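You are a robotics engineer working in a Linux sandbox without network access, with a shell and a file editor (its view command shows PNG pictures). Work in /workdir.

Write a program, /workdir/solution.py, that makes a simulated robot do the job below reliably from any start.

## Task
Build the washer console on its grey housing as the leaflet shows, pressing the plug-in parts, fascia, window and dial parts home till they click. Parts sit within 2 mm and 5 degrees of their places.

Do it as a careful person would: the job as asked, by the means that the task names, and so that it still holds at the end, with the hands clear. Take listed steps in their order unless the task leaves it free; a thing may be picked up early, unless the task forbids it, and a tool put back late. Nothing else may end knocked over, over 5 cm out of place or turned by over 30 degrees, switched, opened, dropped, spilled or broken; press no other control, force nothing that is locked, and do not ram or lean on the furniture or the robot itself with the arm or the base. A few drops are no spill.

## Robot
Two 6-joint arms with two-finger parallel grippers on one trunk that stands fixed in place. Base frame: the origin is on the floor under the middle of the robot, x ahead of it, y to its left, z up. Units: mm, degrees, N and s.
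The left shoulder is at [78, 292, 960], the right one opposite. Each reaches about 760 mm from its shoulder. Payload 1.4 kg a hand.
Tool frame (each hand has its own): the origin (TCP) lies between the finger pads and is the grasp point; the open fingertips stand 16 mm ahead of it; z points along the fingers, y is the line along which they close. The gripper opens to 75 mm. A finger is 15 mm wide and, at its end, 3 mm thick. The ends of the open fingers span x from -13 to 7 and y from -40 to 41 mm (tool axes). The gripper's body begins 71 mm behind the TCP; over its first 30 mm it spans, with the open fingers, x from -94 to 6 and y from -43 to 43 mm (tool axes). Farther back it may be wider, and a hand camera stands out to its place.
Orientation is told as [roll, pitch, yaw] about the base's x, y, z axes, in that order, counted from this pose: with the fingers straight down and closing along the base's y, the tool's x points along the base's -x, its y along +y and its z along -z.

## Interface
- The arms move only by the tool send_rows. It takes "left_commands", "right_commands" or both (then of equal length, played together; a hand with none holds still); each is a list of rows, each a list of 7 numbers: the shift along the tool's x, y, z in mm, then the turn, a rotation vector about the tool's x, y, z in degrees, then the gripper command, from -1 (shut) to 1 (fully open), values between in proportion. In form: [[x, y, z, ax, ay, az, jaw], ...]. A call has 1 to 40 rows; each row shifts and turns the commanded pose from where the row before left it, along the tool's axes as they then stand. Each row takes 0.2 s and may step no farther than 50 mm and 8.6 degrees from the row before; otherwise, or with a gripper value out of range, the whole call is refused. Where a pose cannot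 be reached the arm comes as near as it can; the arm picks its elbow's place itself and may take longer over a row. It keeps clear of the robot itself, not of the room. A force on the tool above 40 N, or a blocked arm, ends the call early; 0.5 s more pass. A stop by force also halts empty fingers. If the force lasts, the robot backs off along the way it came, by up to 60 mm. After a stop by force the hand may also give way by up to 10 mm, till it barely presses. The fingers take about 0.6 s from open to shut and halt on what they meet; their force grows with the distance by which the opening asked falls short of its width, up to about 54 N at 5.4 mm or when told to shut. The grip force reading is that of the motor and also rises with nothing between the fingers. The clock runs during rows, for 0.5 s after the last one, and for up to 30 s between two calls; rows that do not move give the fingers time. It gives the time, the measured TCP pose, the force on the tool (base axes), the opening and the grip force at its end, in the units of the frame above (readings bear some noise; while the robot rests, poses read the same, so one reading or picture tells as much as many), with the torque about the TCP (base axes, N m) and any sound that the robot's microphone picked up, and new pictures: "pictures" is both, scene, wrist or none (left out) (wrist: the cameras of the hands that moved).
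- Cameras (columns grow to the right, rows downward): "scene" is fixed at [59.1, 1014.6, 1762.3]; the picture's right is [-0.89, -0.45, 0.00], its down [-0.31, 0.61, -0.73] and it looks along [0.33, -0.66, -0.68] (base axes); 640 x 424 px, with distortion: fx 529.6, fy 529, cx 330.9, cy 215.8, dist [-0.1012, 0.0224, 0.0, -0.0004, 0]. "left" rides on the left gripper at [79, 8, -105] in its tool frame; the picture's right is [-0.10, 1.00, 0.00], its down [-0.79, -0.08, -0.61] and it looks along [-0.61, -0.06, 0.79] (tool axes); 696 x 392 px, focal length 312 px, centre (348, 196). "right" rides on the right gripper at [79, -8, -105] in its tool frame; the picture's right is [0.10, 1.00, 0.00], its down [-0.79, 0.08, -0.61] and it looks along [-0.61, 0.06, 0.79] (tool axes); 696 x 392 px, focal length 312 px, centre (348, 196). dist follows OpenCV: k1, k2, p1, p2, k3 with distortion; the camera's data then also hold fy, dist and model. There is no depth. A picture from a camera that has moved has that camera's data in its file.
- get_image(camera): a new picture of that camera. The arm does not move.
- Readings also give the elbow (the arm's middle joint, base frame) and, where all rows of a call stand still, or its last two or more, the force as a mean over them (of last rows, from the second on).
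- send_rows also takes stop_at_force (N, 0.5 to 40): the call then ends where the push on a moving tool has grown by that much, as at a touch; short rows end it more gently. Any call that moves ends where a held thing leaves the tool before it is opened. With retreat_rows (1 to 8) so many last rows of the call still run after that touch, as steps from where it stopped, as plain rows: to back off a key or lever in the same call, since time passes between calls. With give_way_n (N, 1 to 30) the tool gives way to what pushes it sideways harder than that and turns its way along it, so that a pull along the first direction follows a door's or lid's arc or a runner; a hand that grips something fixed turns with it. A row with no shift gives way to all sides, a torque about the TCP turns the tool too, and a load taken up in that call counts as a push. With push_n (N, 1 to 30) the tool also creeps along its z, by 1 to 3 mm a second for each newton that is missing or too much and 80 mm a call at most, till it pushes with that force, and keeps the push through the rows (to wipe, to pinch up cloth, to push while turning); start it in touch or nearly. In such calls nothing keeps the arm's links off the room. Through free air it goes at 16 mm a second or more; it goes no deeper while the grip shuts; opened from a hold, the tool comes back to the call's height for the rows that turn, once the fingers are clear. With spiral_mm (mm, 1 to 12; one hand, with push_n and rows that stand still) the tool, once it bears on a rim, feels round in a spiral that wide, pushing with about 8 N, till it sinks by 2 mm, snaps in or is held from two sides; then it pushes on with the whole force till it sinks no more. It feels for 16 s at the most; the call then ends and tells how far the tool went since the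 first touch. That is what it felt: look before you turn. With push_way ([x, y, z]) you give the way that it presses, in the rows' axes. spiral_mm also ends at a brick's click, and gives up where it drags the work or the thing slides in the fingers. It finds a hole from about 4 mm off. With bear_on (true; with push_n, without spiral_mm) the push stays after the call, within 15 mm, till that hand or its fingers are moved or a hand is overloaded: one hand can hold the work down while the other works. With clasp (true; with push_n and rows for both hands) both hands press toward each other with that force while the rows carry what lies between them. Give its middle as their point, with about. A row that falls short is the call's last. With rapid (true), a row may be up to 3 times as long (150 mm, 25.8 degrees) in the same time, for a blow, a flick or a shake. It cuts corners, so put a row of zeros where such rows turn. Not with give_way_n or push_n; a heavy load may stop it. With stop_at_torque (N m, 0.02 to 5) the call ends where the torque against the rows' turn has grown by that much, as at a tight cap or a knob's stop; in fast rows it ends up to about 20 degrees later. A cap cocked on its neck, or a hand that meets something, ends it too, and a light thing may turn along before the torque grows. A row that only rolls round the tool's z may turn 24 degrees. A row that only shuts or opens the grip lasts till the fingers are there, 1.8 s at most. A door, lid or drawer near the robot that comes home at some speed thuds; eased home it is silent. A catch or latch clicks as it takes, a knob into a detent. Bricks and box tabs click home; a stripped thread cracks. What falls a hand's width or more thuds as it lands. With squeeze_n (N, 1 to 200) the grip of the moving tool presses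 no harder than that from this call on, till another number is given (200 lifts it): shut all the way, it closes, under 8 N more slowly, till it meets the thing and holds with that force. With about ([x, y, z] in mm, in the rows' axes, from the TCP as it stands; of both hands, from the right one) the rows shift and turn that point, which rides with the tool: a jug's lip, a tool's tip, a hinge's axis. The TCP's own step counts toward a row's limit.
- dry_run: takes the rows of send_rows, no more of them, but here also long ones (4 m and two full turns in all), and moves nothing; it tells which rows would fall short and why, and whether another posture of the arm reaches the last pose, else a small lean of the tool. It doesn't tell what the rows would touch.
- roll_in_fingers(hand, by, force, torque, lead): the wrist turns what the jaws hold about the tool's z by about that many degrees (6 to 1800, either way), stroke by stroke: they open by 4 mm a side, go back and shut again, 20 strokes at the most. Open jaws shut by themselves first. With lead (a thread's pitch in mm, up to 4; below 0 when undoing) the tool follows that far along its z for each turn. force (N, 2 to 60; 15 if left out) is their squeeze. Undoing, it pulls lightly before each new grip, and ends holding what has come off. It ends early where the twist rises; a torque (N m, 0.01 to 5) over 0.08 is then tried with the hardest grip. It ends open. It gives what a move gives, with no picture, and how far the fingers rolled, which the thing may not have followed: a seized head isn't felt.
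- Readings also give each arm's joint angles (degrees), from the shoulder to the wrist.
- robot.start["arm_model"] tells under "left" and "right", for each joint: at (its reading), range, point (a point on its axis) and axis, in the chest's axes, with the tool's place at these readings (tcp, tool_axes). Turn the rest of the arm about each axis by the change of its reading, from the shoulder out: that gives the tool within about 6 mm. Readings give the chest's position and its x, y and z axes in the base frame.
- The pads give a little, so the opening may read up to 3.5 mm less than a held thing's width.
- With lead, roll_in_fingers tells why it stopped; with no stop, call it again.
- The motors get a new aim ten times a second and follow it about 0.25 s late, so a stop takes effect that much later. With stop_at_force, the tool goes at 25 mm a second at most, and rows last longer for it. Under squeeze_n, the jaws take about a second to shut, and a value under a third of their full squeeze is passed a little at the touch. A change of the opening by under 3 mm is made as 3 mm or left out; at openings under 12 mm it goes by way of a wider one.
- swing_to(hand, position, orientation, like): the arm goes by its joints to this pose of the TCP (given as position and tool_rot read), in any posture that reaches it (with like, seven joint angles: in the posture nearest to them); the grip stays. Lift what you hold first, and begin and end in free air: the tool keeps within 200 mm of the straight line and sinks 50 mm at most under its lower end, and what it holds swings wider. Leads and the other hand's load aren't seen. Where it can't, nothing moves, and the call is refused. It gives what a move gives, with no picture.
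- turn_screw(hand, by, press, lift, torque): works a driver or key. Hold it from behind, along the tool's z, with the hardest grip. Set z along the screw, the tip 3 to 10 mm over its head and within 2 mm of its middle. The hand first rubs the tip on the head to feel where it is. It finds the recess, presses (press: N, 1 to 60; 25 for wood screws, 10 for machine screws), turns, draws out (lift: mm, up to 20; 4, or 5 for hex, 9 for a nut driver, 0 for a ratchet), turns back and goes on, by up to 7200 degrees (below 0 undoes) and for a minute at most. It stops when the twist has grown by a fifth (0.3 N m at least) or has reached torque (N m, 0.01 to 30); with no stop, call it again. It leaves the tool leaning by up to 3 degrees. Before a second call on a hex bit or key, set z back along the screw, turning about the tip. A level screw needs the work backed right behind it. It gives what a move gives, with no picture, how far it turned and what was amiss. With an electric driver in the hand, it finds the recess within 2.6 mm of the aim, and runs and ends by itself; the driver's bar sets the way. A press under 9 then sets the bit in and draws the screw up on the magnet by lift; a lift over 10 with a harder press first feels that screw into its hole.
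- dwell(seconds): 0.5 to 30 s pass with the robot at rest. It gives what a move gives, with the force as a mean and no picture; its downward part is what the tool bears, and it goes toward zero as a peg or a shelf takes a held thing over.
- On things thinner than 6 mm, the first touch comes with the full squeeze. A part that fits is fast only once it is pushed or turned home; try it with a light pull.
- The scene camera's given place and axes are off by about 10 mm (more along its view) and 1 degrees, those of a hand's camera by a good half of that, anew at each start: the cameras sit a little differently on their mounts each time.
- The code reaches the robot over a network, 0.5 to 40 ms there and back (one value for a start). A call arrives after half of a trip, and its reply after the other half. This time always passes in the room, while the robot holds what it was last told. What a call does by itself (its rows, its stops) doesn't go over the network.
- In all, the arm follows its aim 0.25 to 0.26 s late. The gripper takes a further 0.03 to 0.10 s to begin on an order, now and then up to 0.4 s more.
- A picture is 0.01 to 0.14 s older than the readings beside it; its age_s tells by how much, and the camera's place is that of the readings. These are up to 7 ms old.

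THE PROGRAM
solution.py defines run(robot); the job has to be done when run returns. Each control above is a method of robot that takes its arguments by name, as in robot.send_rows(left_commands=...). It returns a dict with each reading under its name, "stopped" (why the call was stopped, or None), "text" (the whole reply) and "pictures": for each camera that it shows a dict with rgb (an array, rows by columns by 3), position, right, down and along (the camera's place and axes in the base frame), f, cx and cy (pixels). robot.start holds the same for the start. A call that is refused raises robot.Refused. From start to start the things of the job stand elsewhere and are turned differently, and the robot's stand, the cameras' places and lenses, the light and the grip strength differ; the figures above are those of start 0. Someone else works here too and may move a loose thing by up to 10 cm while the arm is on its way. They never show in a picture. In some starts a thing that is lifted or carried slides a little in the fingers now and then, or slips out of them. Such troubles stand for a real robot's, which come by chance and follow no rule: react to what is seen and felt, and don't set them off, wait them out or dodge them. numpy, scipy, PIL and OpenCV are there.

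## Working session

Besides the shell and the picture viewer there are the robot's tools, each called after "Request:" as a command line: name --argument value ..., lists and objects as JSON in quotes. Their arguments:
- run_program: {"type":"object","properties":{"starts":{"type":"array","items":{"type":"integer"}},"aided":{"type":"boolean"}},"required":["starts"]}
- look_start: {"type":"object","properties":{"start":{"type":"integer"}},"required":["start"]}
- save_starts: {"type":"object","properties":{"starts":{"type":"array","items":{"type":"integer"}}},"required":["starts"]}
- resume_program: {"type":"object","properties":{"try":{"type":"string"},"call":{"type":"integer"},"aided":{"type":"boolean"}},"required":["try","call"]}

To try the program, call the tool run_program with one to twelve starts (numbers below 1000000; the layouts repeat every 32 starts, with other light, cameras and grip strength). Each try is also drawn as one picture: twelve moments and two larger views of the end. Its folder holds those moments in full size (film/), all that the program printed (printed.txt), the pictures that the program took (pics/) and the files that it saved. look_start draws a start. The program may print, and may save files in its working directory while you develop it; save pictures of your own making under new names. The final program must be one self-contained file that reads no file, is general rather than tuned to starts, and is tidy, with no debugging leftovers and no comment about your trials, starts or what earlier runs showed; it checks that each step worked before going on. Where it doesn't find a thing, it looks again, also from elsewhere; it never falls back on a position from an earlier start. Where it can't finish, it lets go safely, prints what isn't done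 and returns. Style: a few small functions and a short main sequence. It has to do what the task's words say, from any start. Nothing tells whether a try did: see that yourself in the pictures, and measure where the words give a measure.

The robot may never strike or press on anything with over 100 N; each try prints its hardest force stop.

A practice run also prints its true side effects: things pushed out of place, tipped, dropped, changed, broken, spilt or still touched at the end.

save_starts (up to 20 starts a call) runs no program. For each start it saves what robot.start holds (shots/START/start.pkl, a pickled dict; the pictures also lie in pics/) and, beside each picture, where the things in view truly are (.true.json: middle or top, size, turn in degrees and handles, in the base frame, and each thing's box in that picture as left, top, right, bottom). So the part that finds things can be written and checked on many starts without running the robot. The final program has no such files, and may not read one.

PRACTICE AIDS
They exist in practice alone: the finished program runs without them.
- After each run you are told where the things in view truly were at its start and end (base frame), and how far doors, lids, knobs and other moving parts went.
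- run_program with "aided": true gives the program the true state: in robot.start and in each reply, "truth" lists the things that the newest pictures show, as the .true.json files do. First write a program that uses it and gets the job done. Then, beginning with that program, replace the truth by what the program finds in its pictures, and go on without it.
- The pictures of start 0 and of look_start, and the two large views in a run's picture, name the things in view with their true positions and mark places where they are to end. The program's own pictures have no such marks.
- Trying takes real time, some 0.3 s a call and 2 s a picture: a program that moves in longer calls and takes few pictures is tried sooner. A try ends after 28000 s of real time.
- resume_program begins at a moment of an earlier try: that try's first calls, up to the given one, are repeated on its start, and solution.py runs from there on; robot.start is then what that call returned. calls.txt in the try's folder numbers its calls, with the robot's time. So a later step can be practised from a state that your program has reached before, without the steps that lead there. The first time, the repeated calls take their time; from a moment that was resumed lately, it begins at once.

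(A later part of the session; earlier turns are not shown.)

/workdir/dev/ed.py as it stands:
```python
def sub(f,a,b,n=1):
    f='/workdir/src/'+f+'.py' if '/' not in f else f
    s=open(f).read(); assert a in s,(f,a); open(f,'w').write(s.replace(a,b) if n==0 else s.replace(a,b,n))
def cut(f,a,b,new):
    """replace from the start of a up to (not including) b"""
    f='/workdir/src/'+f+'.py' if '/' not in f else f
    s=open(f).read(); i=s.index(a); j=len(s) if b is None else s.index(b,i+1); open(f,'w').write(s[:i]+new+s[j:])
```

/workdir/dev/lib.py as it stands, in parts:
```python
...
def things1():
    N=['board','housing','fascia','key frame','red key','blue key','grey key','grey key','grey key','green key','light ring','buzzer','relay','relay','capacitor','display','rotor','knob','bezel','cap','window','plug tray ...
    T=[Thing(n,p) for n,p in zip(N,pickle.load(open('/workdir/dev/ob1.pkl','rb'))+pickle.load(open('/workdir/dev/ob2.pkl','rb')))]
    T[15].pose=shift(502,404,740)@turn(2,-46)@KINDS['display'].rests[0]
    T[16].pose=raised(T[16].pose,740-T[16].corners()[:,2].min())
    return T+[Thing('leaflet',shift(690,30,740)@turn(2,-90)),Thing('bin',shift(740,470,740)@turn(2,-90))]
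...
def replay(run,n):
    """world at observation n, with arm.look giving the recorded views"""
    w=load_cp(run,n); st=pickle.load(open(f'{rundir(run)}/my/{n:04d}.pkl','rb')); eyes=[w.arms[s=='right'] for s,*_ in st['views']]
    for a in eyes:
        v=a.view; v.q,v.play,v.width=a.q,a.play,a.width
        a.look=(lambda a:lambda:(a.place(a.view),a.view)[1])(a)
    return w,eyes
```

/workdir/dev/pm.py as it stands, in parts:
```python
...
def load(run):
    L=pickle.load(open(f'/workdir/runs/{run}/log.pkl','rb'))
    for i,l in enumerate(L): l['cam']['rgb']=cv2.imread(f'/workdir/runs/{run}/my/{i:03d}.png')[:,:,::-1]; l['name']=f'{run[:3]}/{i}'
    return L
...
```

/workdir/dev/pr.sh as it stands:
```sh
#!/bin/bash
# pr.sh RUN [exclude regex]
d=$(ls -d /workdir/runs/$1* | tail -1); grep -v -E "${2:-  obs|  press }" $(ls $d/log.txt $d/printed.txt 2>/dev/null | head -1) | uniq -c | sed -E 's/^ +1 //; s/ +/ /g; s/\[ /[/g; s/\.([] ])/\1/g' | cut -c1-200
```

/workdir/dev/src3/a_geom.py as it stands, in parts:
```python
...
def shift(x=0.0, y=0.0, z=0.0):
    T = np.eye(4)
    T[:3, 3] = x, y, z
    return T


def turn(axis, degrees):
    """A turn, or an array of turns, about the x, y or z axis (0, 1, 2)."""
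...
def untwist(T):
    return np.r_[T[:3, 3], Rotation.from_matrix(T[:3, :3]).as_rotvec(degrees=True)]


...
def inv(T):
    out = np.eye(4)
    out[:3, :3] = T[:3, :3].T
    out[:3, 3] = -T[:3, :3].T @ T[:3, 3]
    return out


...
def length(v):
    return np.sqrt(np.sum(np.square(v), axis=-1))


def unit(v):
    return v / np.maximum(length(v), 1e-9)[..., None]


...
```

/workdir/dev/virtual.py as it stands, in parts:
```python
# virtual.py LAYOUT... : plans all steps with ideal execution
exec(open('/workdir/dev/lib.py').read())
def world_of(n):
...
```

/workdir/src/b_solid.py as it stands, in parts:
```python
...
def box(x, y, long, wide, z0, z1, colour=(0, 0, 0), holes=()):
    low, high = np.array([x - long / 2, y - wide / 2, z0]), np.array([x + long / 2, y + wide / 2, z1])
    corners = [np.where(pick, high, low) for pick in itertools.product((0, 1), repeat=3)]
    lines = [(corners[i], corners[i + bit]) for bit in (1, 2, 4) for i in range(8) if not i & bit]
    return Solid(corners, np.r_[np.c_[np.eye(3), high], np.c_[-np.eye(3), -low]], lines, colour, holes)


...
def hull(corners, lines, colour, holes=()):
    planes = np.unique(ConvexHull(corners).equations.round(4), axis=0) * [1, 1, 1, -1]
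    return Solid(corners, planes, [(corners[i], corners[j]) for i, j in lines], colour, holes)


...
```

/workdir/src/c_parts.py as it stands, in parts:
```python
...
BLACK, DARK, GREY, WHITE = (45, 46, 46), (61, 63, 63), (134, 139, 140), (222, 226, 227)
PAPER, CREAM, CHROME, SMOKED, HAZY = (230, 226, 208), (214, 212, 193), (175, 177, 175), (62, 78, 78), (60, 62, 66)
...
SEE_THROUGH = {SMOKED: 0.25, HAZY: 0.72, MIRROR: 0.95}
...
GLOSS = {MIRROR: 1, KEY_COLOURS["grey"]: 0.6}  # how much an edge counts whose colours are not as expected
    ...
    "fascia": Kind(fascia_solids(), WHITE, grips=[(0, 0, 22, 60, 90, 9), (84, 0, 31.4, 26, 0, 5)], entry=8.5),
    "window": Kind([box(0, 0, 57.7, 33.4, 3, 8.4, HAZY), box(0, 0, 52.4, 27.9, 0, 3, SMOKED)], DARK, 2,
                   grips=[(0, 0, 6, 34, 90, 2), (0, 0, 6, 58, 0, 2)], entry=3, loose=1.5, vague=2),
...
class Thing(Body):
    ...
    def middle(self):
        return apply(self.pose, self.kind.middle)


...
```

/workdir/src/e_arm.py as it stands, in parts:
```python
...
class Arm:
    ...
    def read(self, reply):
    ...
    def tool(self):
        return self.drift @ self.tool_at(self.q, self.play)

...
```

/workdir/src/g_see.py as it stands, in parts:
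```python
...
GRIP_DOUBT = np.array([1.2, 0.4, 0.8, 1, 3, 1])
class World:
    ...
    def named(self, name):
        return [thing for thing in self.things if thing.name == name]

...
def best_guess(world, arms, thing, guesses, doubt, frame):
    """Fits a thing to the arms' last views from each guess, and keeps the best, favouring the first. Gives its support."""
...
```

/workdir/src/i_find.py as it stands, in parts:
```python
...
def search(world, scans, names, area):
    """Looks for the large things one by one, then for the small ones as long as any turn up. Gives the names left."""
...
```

View /workdir/v/a.png

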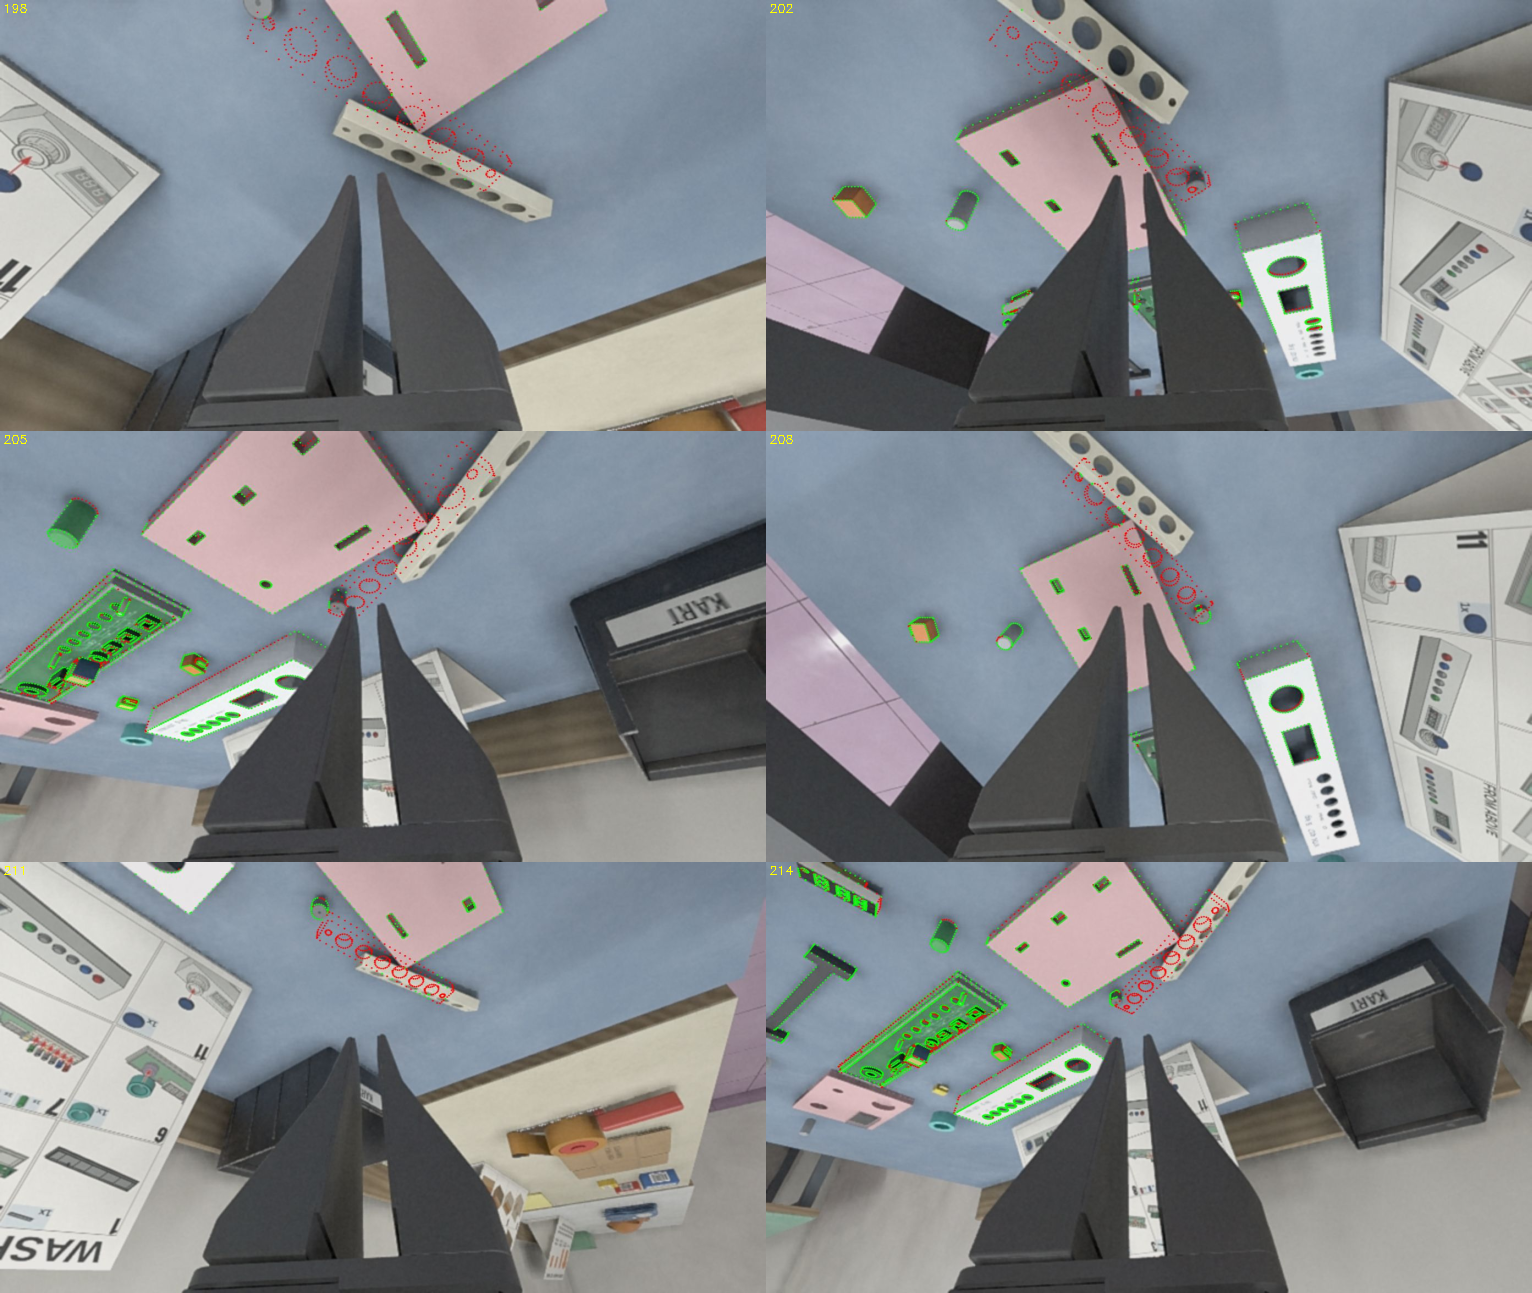

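```bash
cd /workdir; for d in runs/04[0-9]* runs/05*; do f=$d/log.txt; [ -f $f ] || f=$d/printed.txt; n=$(grep -c "taken w" $f); s=$(grep -E "slipped out" $f | awk '{print $1,$4,$5}' | tr '\n' ';'); m=$(grep -E "found" $f | awk '{for(i=1;i<=NF;i++) if($i=="moved" && $(i+1)>12) print $1,$3,$4,$(i+1)}' | tr '\n' ';'); [ $n -gt 3 ] && echo "$d takes $n | $s | $m"; done
```

```text
runs/047_start104 takes 22 | 709 rotor has; | 231 relay [320. 13.2;
runs/047_start105 takes 15 | 261 relay has; | 242 relay [214. 54.6;274 relay [306. 60.5;
runs/047_start106 takes 27 | 1052 fascia has; | 
runs/047_start107 takes 29 |  | 474 buzzer [638. 100.5;
runs/050_start108 takes 29 |  | 
runs/050_start109 takes 23 |  | 
runs/050_start110 takes 28 |  | 
runs/050_start111 takes 20 |  | 
runs/053_start112 takes 27 |  | 381 capacitor [189. 66.4;
runs/053_start114 takes 24 |  | 
runs/053_start115 takes 25 |  | 
```

```bash
cd /workdir; dev/pr.sh 047_start104 | awk '$1>695 && $1<712' | cut -c1-150; dev/pr.sh 047_start105 | awk '$1>242 && $1<264' | cut -c1-150;  dev/pr.sh 047_start106 | awk '$1>1030 && $1<1070' | cut -c1-150; sed -n '188,194p' runs/053_start113/calls.txt | cut -c1-200; dev/pr.sh 053_start112 | grep -v "clear way" | awk '($1>345 && $1<400) || ($1>900 && $1<935) || ($1>1150 && $1<1345)' | cut -c1-170
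```

```text
 701 there edges 0.42 share 0.91 moved [0.5 -0.1 -0 ]
 703 shut 23.60
 705 taken w 23.60 in hand [-0.7 -0 0.1 -0.1 0.2 0.4]
 708 # stopped in row 24 (left hand): the held thing left the tool; the commanded pose is now the measured one
 708 TROUBLE stopped in row 24 (left hand): the held thing left the tool; the commanded pose is now the measured one
 709 TROUBLE the rotor has slipped out
 247 there edges 0.64 share 0.94 moved [0.5 -0.1 0 ]
 253 there edges 0.57 share 0.91 moved [-0.1 0.6 0 ]
 256 shut 18.20
 258 taken w 18.20 in hand [-0.7 -0 0.3 -0.2 -1.2 0.1]
 260 # stopped in row 11 (left hand): the held thing left the tool; the commanded pose is now the measured one
 260 TROUBLE stopped in row 11 (left hand): the held thing left the tool; the commanded pose is now the measured one
 261 TROUBLE the relay has slipped out
1034 found fascia [570 -8 756] yaw -92 tilt 0 moved 0.6 0 best 0.70
1034 MOVE fascia right w 60 final leans 45 45
1038 there edges 0.83 share 0.00 moved [-0.1 0.7 -0 ]
1044 there edges 0.72 share 0.00 moved [0 -0.4 0 ]
1048 shut 59.80
1050 # stopped in row 1 (right hand): the held thing left the tool; the commanded pose is now the measured one
1050 TROUBLE stopped in row 1 (right hand): the held thing left the tool; the commanded pose is now the measured one
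1052 TROUBLE the fascia has slipped out
1054 recovered
1063 found fascia [565 -11 757] yaw -92 tilt 0 moved 1.9 0 best 0.63
1063 MOVE fascia left w 60 final leans 45 45
1069 TROUBLE the fascia has moved
1069 there edges 0.66 share 0.00 moved [0.4 0.2 -0.1]
188 432.8 s send_rows
189 433.6 s send_rows
190 434.1 s dry_run
191 436.6 s send_rows
192 438.1 s send_rows
193 439.3 s send_rows
194 440.6 s send_rows
 354 found capacitor [255 142 745] yaw -149 tilt 90 moved 0.7 3 best 0.56
 354 MOVE capacitor left w 18 cost 0.1 via [361 490] tilt 90 leans 0 0
 358 TROUBLE the capacitor has moved
 358 there edges 0.00 share 0.00 moved [0 0 -0]
 361 recovered
 381 found capacitor [189 137 745] yaw -149 tilt 90 moved 66.4 0 best 0.54
 390 found capacitor [189 137 745] yaw -149 tilt 90 moved 0.6 0 best 0.45
 390 MOVE capacitor left w 23 cost 0.5 via [380 508] tilt 90 leans 20 20
 395 there edges 0.58 share 0.82 moved [-0 0.1 0 ]
 901 watcher [78.9 -291.3 126.8]
 903 guess 0.63 [-0 -0 0.2 0.2 -0 -0 ]
 903 load [0.6 0.1 -0.5 -0.2 -0.2 0 ] sup 0.63 base 0.49 w 12.60
 907 lined [-0.6 0.2 0.8 0.2 0.6 -0.1]
 910 misfit fit_in [0.8 1.1] [-0.3 0.7 0.9 1.7 -0.1 0.2]
 913 # ['left hand out of reach, approached as far as the arm can: row 2 (row 2: the arm would meet the other arm; short by 4.0 mm and 0.0 degrees)']
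 913 TROUBLE a pose is out of reach [242 -514 918] [489 16 878] [398 178 820] route
 913 CHECKPOINT DONE grey key cpu 408 real 1560 mem 633
 925 found grey key [314 391 754] yaw 17 tilt 0 moved 1.1 0 best 0.54
 925 MOVE grey key left w 14 cost 0.0 final leans 0 0
 929 there edges 0.35 share 0.87 moved [0.2 -0 0 ]
1153 watcher [151.9 262.7 123 ]
1155 guess 0.45 [0.5 -0.1 -0.5 -0.1 1.5 0.2]
1155 load [0.3 0.1 -0.3 0.1 -0.6 0.1] sup 0.45 base 0.81 w 32.90
1167 lined [0.8 0.1 0 0.1 -0.1 -0.3]
1170 misfit is_in_mouth [2.2 4 ] [-1.7 1.4 3.6 0.3 0.8 0 ]
1173 guess 0.35 [-0 -0 -0 0.1 -0 -0 ]
1173 load [-0 0 0 0.3 -0 0.3] sup 0.34 base 0.78 w 32.90
1177 lined [-0.5 -0.3 1.8 0.4 -1.1 0.3]
1180 misfit is_in_mouth [2.3 4.1] [-1.3 1.8 3.3 0.4 1.5 0.2]
1183 guess 0.39 [0.1 0 0.1 -0.1 0.1 0 ]
1183 load [0.3 -0.1 -0.4 0.1 0.2 -0.3] sup 0.40 base 0.78 w 32.90
1187 lined [0.1 -1.4 1.5 -0.2 0.1 -0.4]
1190 misfit is_in_mouth [2 4.2] [-1.8 0.8 3.6 -0.3 1.2 0.1]
1193 guess 0.34 [-0.3 0.3 1.8 0.2 -4.8 0.7]
1195 load [-2.3 -0.3 -0.8 0.2 4.2 -1 ] sup 0.39 base 0.79 w 32.90
1207 lined [0.8 0.2 -1 -0.1 -0.3 -0.5]
1210 misfit is_in_mouth [4.6 4.1] [-4.5 0.7 3.8 0.1 0.5 -0.2]
1213 guess 0.37 [0.1 0.1 0.2 -0 -0.2 0.2]
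1213 load [-0.9 -0.1 -0.5 0.1 2 -0.5] sup 0.36 base 0.79 w 32.90
1228 lined [0.7 -0.1 0.3 0.1 -0.3 -0.2]
1231 misfit is_in_mouth [3.5 4.6] [-2.2 2.8 4.2 0.4 0.6 -0 ]
1234 guess 0.40 [-0.2 -0 -0.1 -0 -0.3 0.1]
1234 load [-1.9 -0.2 0.1 0.1 2.6 -0.7] sup 0.41 base 0.79 w 32.90
1241 lined [-0.4 0.8 -1.9 -0.2 3.4 0.8]
1244 misfit is_in_mouth [2 3.7] [-1.8 0.2 3.2 0.1 1 -0.5]
1245 TROUBLE the window does not go in
1248 put aside window
1253 guess 0.38 [-0.2 -0 -0.1 -0 -0.1 0 ]
1253 load [-2.5 -0 -0.2 -0 3.6 -0.1] sup 0.40 base 0.74 w 32.90
1259 recovered
1269 found window [490 -12 744] yaw -90 tilt 0 moved 1.5 1 best 0.30
1269 MOVE window right w 58 cost 0.1 final leans 15 15
1273 there edges 0.36 share 0.85 moved [0.2 0.2 -0 ]
1281 there edges 0.24 share 0.87 moved [-2.2 -0.2 -0 ]
1285 shut 57.10
1287 taken w 57.10 in hand [-2.2 -0.1 1.2 0.1 1.8 -0.3]
1291 watcher [150.1 262.4 123 ]
1293 guess 0.46 [-0.1 0.3 -0.2 0.2 0.2 0.3]
1293 load [-0 -0 0.5 -0.4 -0.5 -0.1] sup 0.46 base 0.80 w 57.10
1305 lined [0.7 0.4 -2.4 3.4 -0.2 -0.3]
1308 misfit is_in_mouth [1.8 2.7] [-0.2 1.7 2.1 1.9 -0.2 -0.2]
1315 PRESS False
1318 TROUBLE the window lies in its seat but has not clicked
1320 recovered
1332 found window [410 62 780] yaw -89 tilt 0 moved 0.8 0 best 0.41
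1332 misfit is_in_mouth [0.5 2.7] [-0 0.2 2.6 0.4 -0 0.4]
```

```bash
cd /workdir; cat > dev/stats.py <<'EOF'
import glob,sys,re,collections
T=collections.defaultdict(list)
for f in sorted(glob.glob('/workdir/runs/*/log.txt')):
    if f.split('/')[3]<sys.argv[1]: continue
    n=0
    for l in open(f):
        if ' lined ' in l: pass
        if 'misfit' in l and ('fit_in' in l or 'is_in_mouth' in l) and last.split()[1] in('obs','#'): n+=1
        m=re.search(r'DONE (.*) cpu',l)
        if m: T[m[1]].append(n); n=0
        last=l
for k,v in T.items(): print(f'{k:12s}',*v)
EOF
python3 dev/stats.py 047
```

```text
board        1 1 2 1 1 1 1 1 1 1 1 1
key frame    2 1 1 1 1 1 1 1 2 1 1
relay        1 1 1 1 1 1 2 2 1 1 1 1 1 1 1 1 1 1 1 1 1 1
capacitor    1 1 1 1 3 1 1 1 1 1 1
buzzer       1 1 1 1 1 1 1 1 2 4 1
display      1 1 1 1 1 2 1 1 1 1
rotor        1 1 1 1 1 1 1 1 1 1
light ring   1 1 1 1 1 1 1 1 1 1
red key      1 1 1 1 2 1 1 1 1 1
blue key     1 1 1 1 1 1 1 2 1 1
grey key     2 2 1 1 1 1 1 1 1 1 1 1 1 1 1 1 1 1 1 1 1 1 1 1 1 1 1 1
green key    1 1 1 1 1 1 1 1
fascia       1 1 1 1 1 1 1 1
window       1 1 2 1 1 7 1 1
bezel        1 1 1 1 7 2 1
knob         1 1 1 1 1 1 1
cap          7 1 1 1 1 1 1
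```

```bash
cd /workdir; export OMP_NUM_THREADS=1; python3 dev/zoomthing.py 053_start112 window 4 42 4.4 1167lx 1167l 1167rx 1167r 1170lx 1170l 1170rx 1170r; dev/pr.sh 053_start112 XXX | awk '$1>1136 && $1<1185' | cut -c1-170
```

```text
1137 obs r drift [-0.5 0.7 -0 0 -0.1 0.2]
1137 there edges 0.55 share 0.70 moved [-0.6 0.4 -0.6]
1143 obs r drift [-0.4 0.5 -0.2 0 -0.2 0.2]
1143 there edges 0.56 share 0.72 moved [-0.5 1.4 -0.4]
1147 shut 32.90
1149 obs r drift [-0.8 1 -0.1 0.1 0.1 0.2] sup 0.47
1149 taken w 32.90 in hand [1.6 -0 0.9 -0.1 -0.8 -0.1]
1153 watcher [151.9 262.7 123 ]
1155 obs r drift [1.4 -0.9 -1.3 0.1 0 -0.1] sup 0.45 l drift [0.8 -0.3 -0.4 -0.1 -0.1 -0.1]
1155 guess 0.45 [0.5 -0.1 -0.5 -0.1 1.5 0.2]
1155 load [0.3 0.1 -0.3 0.1 -0.6 0.1] sup 0.45 base 0.81 w 32.90
1159 obs r drift [1.3 -1.1 -0.9 0.2 0.1 -0.1] sup 0.42 l drift [0.8 -0.3 -0.5 -0.1 -0.1 -0.1]
1163 obs r drift [1.4 -0.9 -1.1 0.2 0 -0.2] sup 0.38 l drift [0.7 -0.3 -0.6 -0.1 -0.1 -0 ]
1167 obs r drift [1.6 -0.8 -1.1 0.3 0 -0.1] sup 0.39 l drift [0.6 -0.4 -0.8 -0.1 -0.1 -0 ]
1167 lined [0.8 0.1 0 0.1 -0.1 -0.3]
1170 obs r drift [1.9 -1.1 -1.5 0.3 -0 -0.1] sup 0.42 l drift [0.6 -0.4 -0.9 -0.1 -0.1 -0.1]
1170 misfit is_in_mouth [2.2 4 ] [-1.7 1.4 3.6 0.3 0.8 0 ]
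1173 obs r drift [1.8 -1 -0.8 0.3 0.1 -0.1] sup 0.34 l drift [0.5 -0.4 -0.7 -0.1 -0.1 -0 ]
1173 guess 0.35 [-0 -0 -0 0.1 -0 -0 ]
1173 load [-0 0 0 0.3 -0 0.3] sup 0.34 base 0.78 w 32.90
1177 obs r drift [1.6 -0.6 -0.9 0.3 -0 -0.1] sup 0.40 l drift [0.4 -0.3 -0.6 -0.1 -0.1 -0 ]
1177 lined [-0.5 -0.3 1.8 0.4 -1.1 0.3]
1180 obs r drift [1.5 -0.9 -1.2 0.3 -0 -0.1] sup 0.43 l drift [0.4 -0.5 -0.7 -0.1 -0.1 -0 ]
1180 misfit is_in_mouth [2.3 4.1] [-1.3 1.8 3.3 0.4 1.5 0.2]
1183 obs r drift [1.8 -1.1 -1.1 0.3 -0 -0.1] sup 0.40 l drift [0.4 -0.6 -0.7 -0.1 -0.1 -0 ]
1183 guess 0.39 [0.1 0 0.1 -0.1 0.1 0 ]
1183 load [0.3 -0.1 -0.4 0.1 0.2 -0.3] sup 0.40 base 0.78 w 32.90
```

View /workdir/v/a.png

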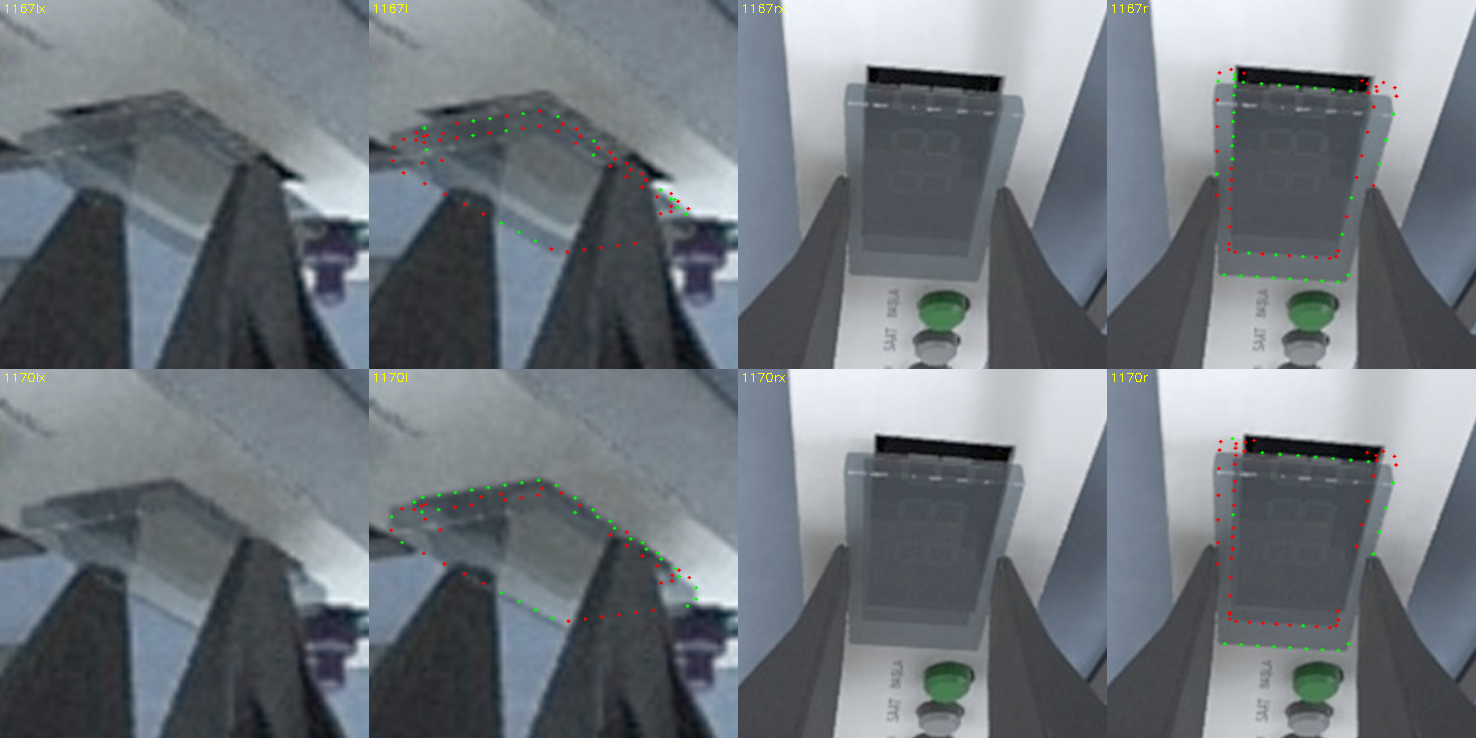

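```bash
cd /workdir; export OMP_NUM_THREADS=1; cat > /tmp/t.py <<'EOF'
exec(open('/workdir/dev/lib.py').read())
for n in (1155,1167,1170):
  print(n); res=[]
  for dx,dz,p in itertools.product((-3,0,3),(-3,0,3),(-4,0,4)):
    w,eyes=replay('053_start112',n); a=eyes[0]; part=a.held; tool=a.tool(); b=part.pose
    s=best_guess(w,eyes,part,[tool@shift(dx,0,dz)@turn(1,p)@a.in_hand],GRIP_DOUBT*[2,1,2,1,2,1],tool)
    res.append((round(s,2),tuple(untwist(inv(b)@part.pose).round(1))))
  for s,v in sorted(res)[::-1][:12]: print('  ',s,np.array(v))
EOF
python3 /tmp/t.py
```

```text
1155
   0.46 [ 0.1  0.   0.   0.1 -0.   0. ]
   0.46 [-0.1 -0.  -0.2 -0.1  0.1  0. ]
   0.44 [ 0.5 -0.1 -0.6 -0.1  2.   0.2]
   0.44 [ 0.5 -0.1 -0.7 -0.1  1.9  0.2]
   0.44 [ 0.4 -0.1 -0.5 -0.1  1.4  0.2]
   0.44 [ 0.3 -0.1 -0.9 -0.   2.1  0.1]
   0.44 [ 0.3 -0.1 -0.9 -0.   2.1  0.1]
   0.44 [-0.3 -0.  -0.3 -0.1  0.1  0. ]
   0.43 [ 0.8 -0.1 -0.4 -0.1  1.7  0.1]
   0.43 [ 0.7 -0.1 -0.5 -0.1  1.8  0.2]
   0.43 [ 0.7 -0.1 -0.5 -0.1  1.7  0.2]
   0.43 [ 0.2  0.   0.2  0.1 -0.1  0. ]
1167
   0.42 [-3.2 -0.1 -0.5 -0.1 -4.3  0.7]
   0.42 [-3.2 -0.1 -0.5 -0.1 -4.3  0.7]
   0.41 [ 0.6  0.   0.7  0.1 -0.4  0.1]
   0.41 [ 0.6  0.   0.6  0.1 -0.3  0.1]
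   0.41 [ 0.3  0.   0.3  0.1 -0.1  0. ]
   0.41 [-3.4 -0.1 -0.8 -0.1 -4.2  0.6]
   0.4 [ 2.9 -0.1 -2.3 -0.  -7.9  0.3]
   0.4 [ 0.1  0.   0.1  0.2 -0.  -0.1]
   0.39 [ 2.9 -0.1 -2.2  0.  -8.   0.3]
   0.39 [ 1.   0.   0.4  0.2  0.8 -0.1]
   0.39 [-0.1  0.  -0.1  0.3  0.1 -0.1]
   0.38 [ 3.4 -0.1 -1.6 -0.2 -8.2  0.6]
1170
   0.42 [-0.2 -0.1 -0.2 -0.1  0.2 -0. ]
   0.41 [-0.1 -0.1 -0.1  0.1  0.2 -0. ]
   0.41 [-1.1  0.2  1.6 -0.1 -5.5  0.9]
   0.4 [-0.1  0.1  2.6 -0.  -6.2  0.6]
   0.39 [-0.2 -0.1 -0.2 -0.1  0.2 -0. ]
   0.39 [-0.4  0.3  1.3 -0.1 -3.6  0.9]
   0.39 [-1.3  0.1  0.5 -0.  -3.4  0.8]
   0.38 [ 1.2  0.3  1.2  0.3 -0.7  0.2]
   0.38 [ 1.2  0.2  1.2  0.1 -0.8  0.2]
   0.38 [ 0.4  0.1  0.4  0.2 -0.1  0. ]
   0.38 [-0.3 -0.  -0.3  0.   0.4  0.1]
   0.36 [0.9 0.2 0.4 0.3 1.  0. ]
```

```bash
cd /workdir; export OMP_NUM_THREADS=1; python3 dev/zoomthing.py 053_start112 window 4 42 4.4 1132x 1137x 1143x 1149x 1155rx 1155lx 1253x 1255x 1269x 1281x 1287x 1293rx
```

```text
(no output)
```

View /workdir/v/a.png

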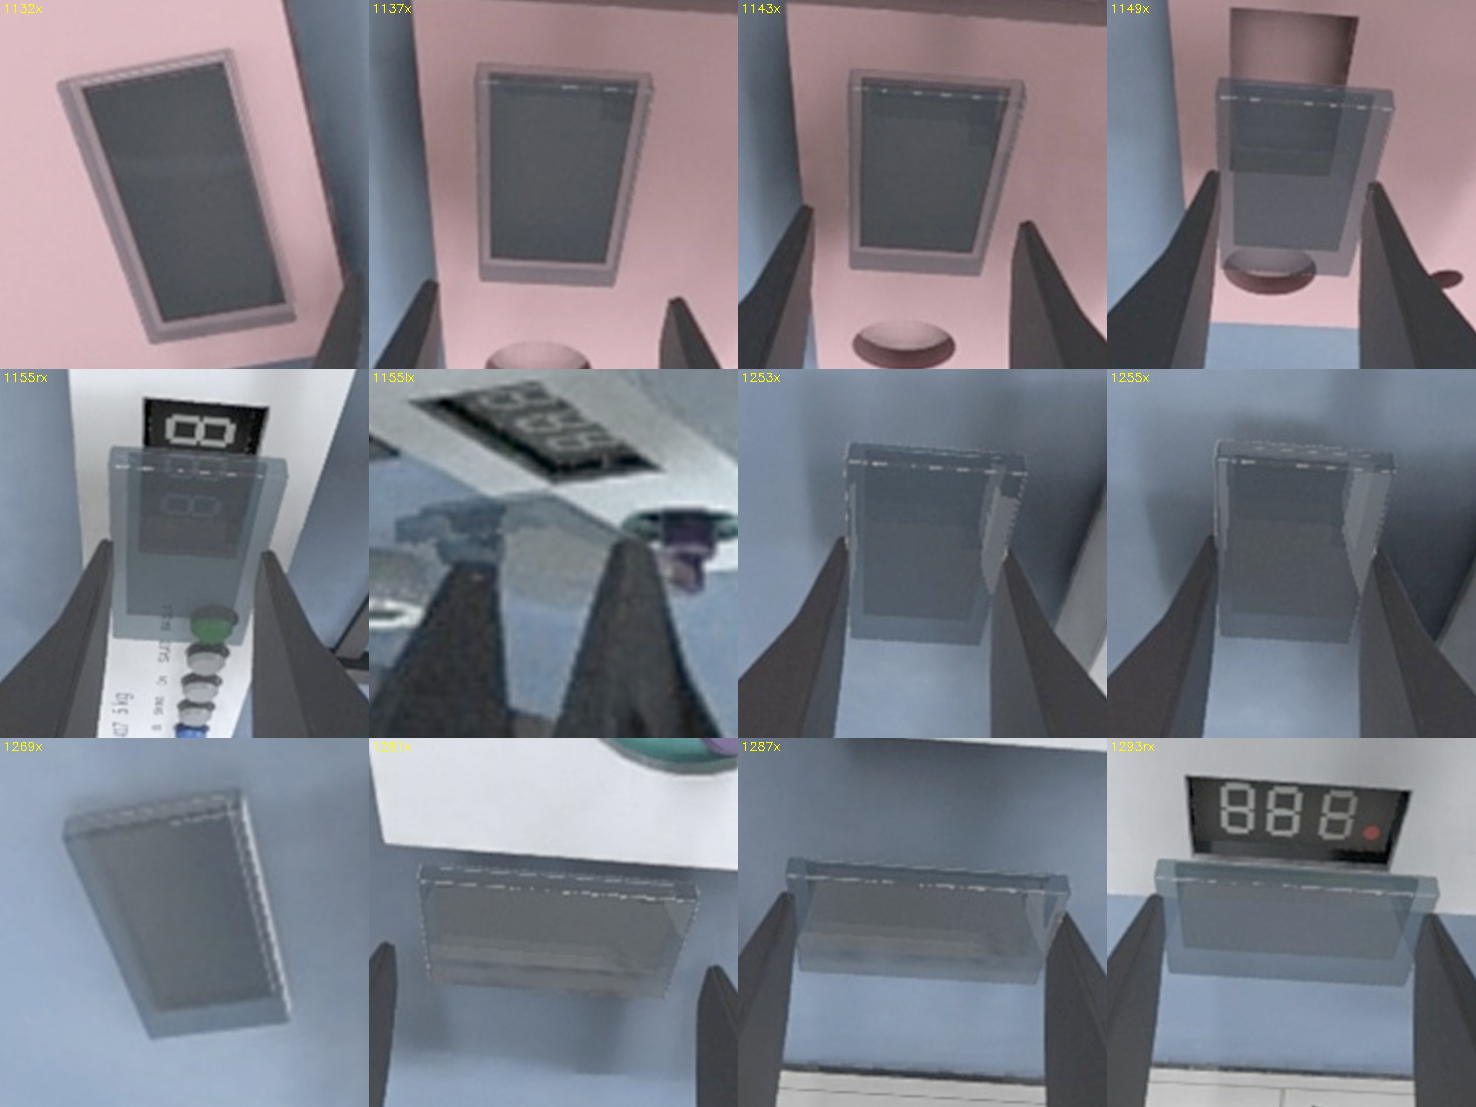

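```bash
cd /workdir; export OMP_NUM_THREADS=1; cat > dev/winvar.py <<'EOF'
exec(open('/workdir/dev/lib.py').read())
import re
cases=[]
for f in sorted(glob.glob('/workdir/runs/*/log.txt')):
    run=f.split('/')[3]
    if run<'047': continue
    L=open(f).read().split('\n'); on=False; last=None
    for l in L:
        if 'DONE fascia' in l: on=True; k=0
        if 'DONE window' in l: on=False
        if not on or not l.strip(): continue
        n=int(l.split()[0])
        if 'there edges' in l and k<2: cases.append((run,n,'tray')); k+=1
        if 'is_in_mouth' in l: last=n
        if 'PRESS' in l and last and len(pickle.load(open(f'/workdir/runs/{run}/my/{last:04d}.pkl','rb'))['views'])==2: cases.append((run,last,'mouth')); last=None
W=[(c,replay(c[0],c[1])) for c in cases]
def variant(name,flange,plug,edges,gloss):
    SEE_THROUGH[HAZY],SEE_THROUGH[SMOKED]=flange,plug
    GLOSS.pop(HAZY,0)
    if gloss: GLOSS[HAZY]=gloss
    s=[box(0,0,57.7,33.4,3,8.4,HAZY),box(0,0,52.4,27.9,0,3,SMOKED)]
    if not edges: s[1].rims=np.zeros((0,6))
    out={'tray':[],'mouth':[]}
    for (run,n,what),(w,eyes) in W:
        t=w.named('window')[0]; t.solids=s; keep=t.pose
        ref=w.named('dial tray')[0].pose@shift(37,31,9.7) if what=='tray' else w.named('fascia')[0].pose@shift(46,0,31.9)
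        if what=='tray' and length(ref[:3,3]-t.pose[:3,3])>6: continue
        ray=unit(t.middle()-eyes[0].view.pose[:3,3]); r=[]
        for d in (-3,0,3):
            sup=best_guess(w,eyes,t,[shift(*(ray*d*([1,1,0] if what=='tray' else 1)))@ref],np.array([2,2,.3,.7,.7,2]) if what=='tray' else np.array([2,2,2,2,2,2]),shift(*t.middle()))
            r.append([*untwist(inv(ref)@t.pose),sup])
        t.pose=keep; out[what].append(r)
    for what,r in out.items():
        r=np.array(r); best=r[np.arange(len(r)),r[:,:,6].argmax(1)]
        print(f'{name:22s}',what,len(r),'all rms',np.sqrt((r[...,:5]**2).mean((0,1))),'best rms',np.sqrt((best[:,:5]**2).mean(0)),'sup',best[:,6].mean().round(2),flush=True)
variant('now',.72,.25,True,0)
variant('noplug',.72,.25,False,0)
variant('noplug .55',.55,.25,False,0)
variant('noplug .55 gloss',.55,.25,False,.6)
variant('plug .7',.55,.7,True,0)
variant('noplug .55 .7',.55,.7,False,0)
EOF
python3 dev/winvar.py
```

```text
now                    tray 14 all rms [0.7  1.28 0.08 0.17 0.44] best rms [0.38 1.28 0.07 0.17 0.45] sup 0.57
now                    mouth 8 all rms [0.25 0.61 0.58 0.92 0.5 ] best rms [0.33 0.64 0.64 1.01 0.67] sup 0.49
noplug                 tray 14 all rms [0.74 1.12 0.06 0.07 0.27] best rms [0.16 1.13 0.05 0.07 0.29] sup 0.75
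noplug                 mouth 8 all rms [0.3  0.68 0.92 0.78 0.35] best rms [0.3  0.59 0.57 0.91 0.3 ] sup 0.67
noplug .55             tray 14 all rms [0.6  1.12 0.05 0.06 0.29] best rms [0.16 1.12 0.06 0.07 0.29] sup 0.67
noplug .55             mouth 8 all rms [0.32 0.68 0.58 0.75 0.43] best rms [0.38 0.61 0.59 0.84 0.41] sup 0.62
noplug .55 gloss       tray 14 all rms [0.7  1.12 0.06 0.07 0.36] best rms [0.15 1.12 0.05 0.07 0.31] sup 0.73
noplug .55 gloss       mouth 8 all rms [0.27 0.56 0.57 0.79 0.35] best rms [0.28 0.47 0.61 0.67 0.44] sup 0.67
plug .7                tray 14 all rms [0.64 1.29 0.07 0.19 0.38] best rms [0.14 1.29 0.06 0.19 0.29] sup 0.57
plug .7                mouth 8 all rms [0.26 0.63 0.54 0.84 0.52] best rms [0.31 0.62 0.57 0.87 0.57] sup 0.5
noplug .55 .7          tray 14 all rms [0.72 1.1  0.05 0.06 0.28] best rms [0.16 1.12 0.05 0.07 0.29] sup 0.67
noplug .55 .7          mouth 8 all rms [0.31 0.68 0.56 0.73 0.43] best rms [0.32 0.6  0.53 0.83 0.42] sup 0.62
```

```bash
cd /workdir; export OMP_NUM_THREADS=1; cat > /tmp/e.py <<'EOF'
exec(open('/workdir/dev/ed.py').read())
sub('c_parts','box(0, 0, 52.4, 27.9, 0, 3, SMOKED)], DARK, 2,','hull(box(0, 0, 52.4, 27.9, 0, 3).corners, [], SMOKED)], DARK, 2,')
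EOF
python3 /tmp/e.py; cat > /tmp/t.py <<'EOF'
exec(open('/workdir/dev/lib.py').read())
for gl in (0,.6):
 GLOSS[HAZY]=gl
 for n in (1155,1167,1170,1293,1305):
  res=[]
  for dx,dz,p in itertools.product((-3,0,3),(-3,0,3),(-4,0,4)):
    w,eyes=replay('053_start112',n); a=eyes[0]; part=a.held; tool=a.tool(); b=part.pose
    s=best_guess(w,eyes,part,[tool@shift(dx,0,dz)@turn(1,p)@a.in_hand],GRIP_DOUBT*[2,1,2,1,2,1],tool)
    res.append((round(s,2),tuple(untwist(inv(b)@part.pose).round(1))))
  res=sorted(res)[::-1]; print(gl,n)
  for s,v in res[:10:3]: print('  ',s,np.array(v))
EOF
python3 /tmp/t.py
```

```text
0 1155
   0.63 [-0.9 -0.1 -0.7 -0.3  0.2  0.2]
   0.59 [-0.6 -0.1 -0.4 -0.2  0.1  0.1]
   0.58 [-0.5 -0.  -0.4 -0.1  0.1 -0. ]
   0.58 [-1.  -0.1 -0.8 -0.3  0.2  0.2]
0 1167
   0.58 [-1.2  0.2  0.6  0.  -3.4  0.8]
   0.57 [-1.5  0.1  0.2 -0.1 -3.1  0.8]
   0.56 [1.9 0.3 1.4 0.2 0.3 0.4]
   0.56 [1.7 0.3 1.2 0.1 0.4 0.4]
0 1170
   0.65 [-1.2  0.2  0.3  0.  -2.8  0.9]
   0.62 [-1.2  0.2  0.6 -0.2 -3.5  0.8]
   0.57 [-0.5  0.3  1.4 -0.  -4.   0.9]
   0.55 [-1.3 -0.1 -0.4 -0.1 -1.3  0.3]
0 1293
   0.63 [ 0.   0.  -0.1  0.3 -0.2 -0.1]
   0.62 [-0.   0.2 -0.2  0.2 -0.   0.1]
   0.61 [-0.   0.4 -0.5  0.9  0.   0.2]
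   0.6 [-0.   0.5 -0.6  1.4  0.   0.2]
0 1305
   0.49 [ 0.2 -1.1  2.9 -9.1 -0.3  0.5]
   0.47 [-0.   2.1 -2.2  2.5 -0.   0.3]
   0.46 [ 0.   0.2 -0.2  0.4 -0.2  0.1]
   0.44 [ 0.2 -1.1  2.9 -9.1 -0.3  0.5]
0.6 1155
   0.64 [-0.4 -0.  -0.3 -0.1  0.1  0. ]
   0.63 [-0.5  0.  -0.3 -0.1  0.1 -0.1]
   0.63 [-0.9 -0.1 -0.7 -0.3  0.2  0.2]
   0.61 [-0.   0.   0.1  0.1 -0.2 -0. ]
0.6 1167
   0.66 [-1.4  0.1  0.2  0.1 -3.   0.8]
   0.65 [-1.4  0.1  0.2  0.1 -2.9  0.8]
   0.65 [-1.4  0.1  0.2  0.  -3.   0.9]
   0.61 [-1.7  0.  -0.  -0.1 -2.9  0.8]
0.6 1170
   0.71 [-1.1  0.2  0.7 -0.2 -3.5  0.8]
   0.69 [-1.3  0.1  0.4 -0.1 -3.1  0.8]
   0.66 [-0.5  0.3  1.3  0.  -3.8  0.9]
   0.61 [-1.3 -0.1 -0.3 -0.1 -1.4  0.4]
0.6 1293
   0.66 [-0.   0.7 -0.6  0.7  0.1  0.3]
   0.65 [-0.   0.6 -0.5  0.7  0.   0.3]
   0.65 [-0.   0.3 -0.3  0.5 -0.   0.2]
   0.65 [-0.   0.2 -0.3  0.7 -0.1  0.1]
0.6 1305
   0.57 [ 0.3 -1.2  2.9 -9.1 -0.3  0.4]
   0.54 [ 0.2 -1.2  2.8 -8.8 -0.2  0.5]
   0.52 [-0.   0.2 -0.3  0.5 -0.1  0.1]
   0.52 [-0.1  2.1 -2.2  2.3 -0.   0.2]
```

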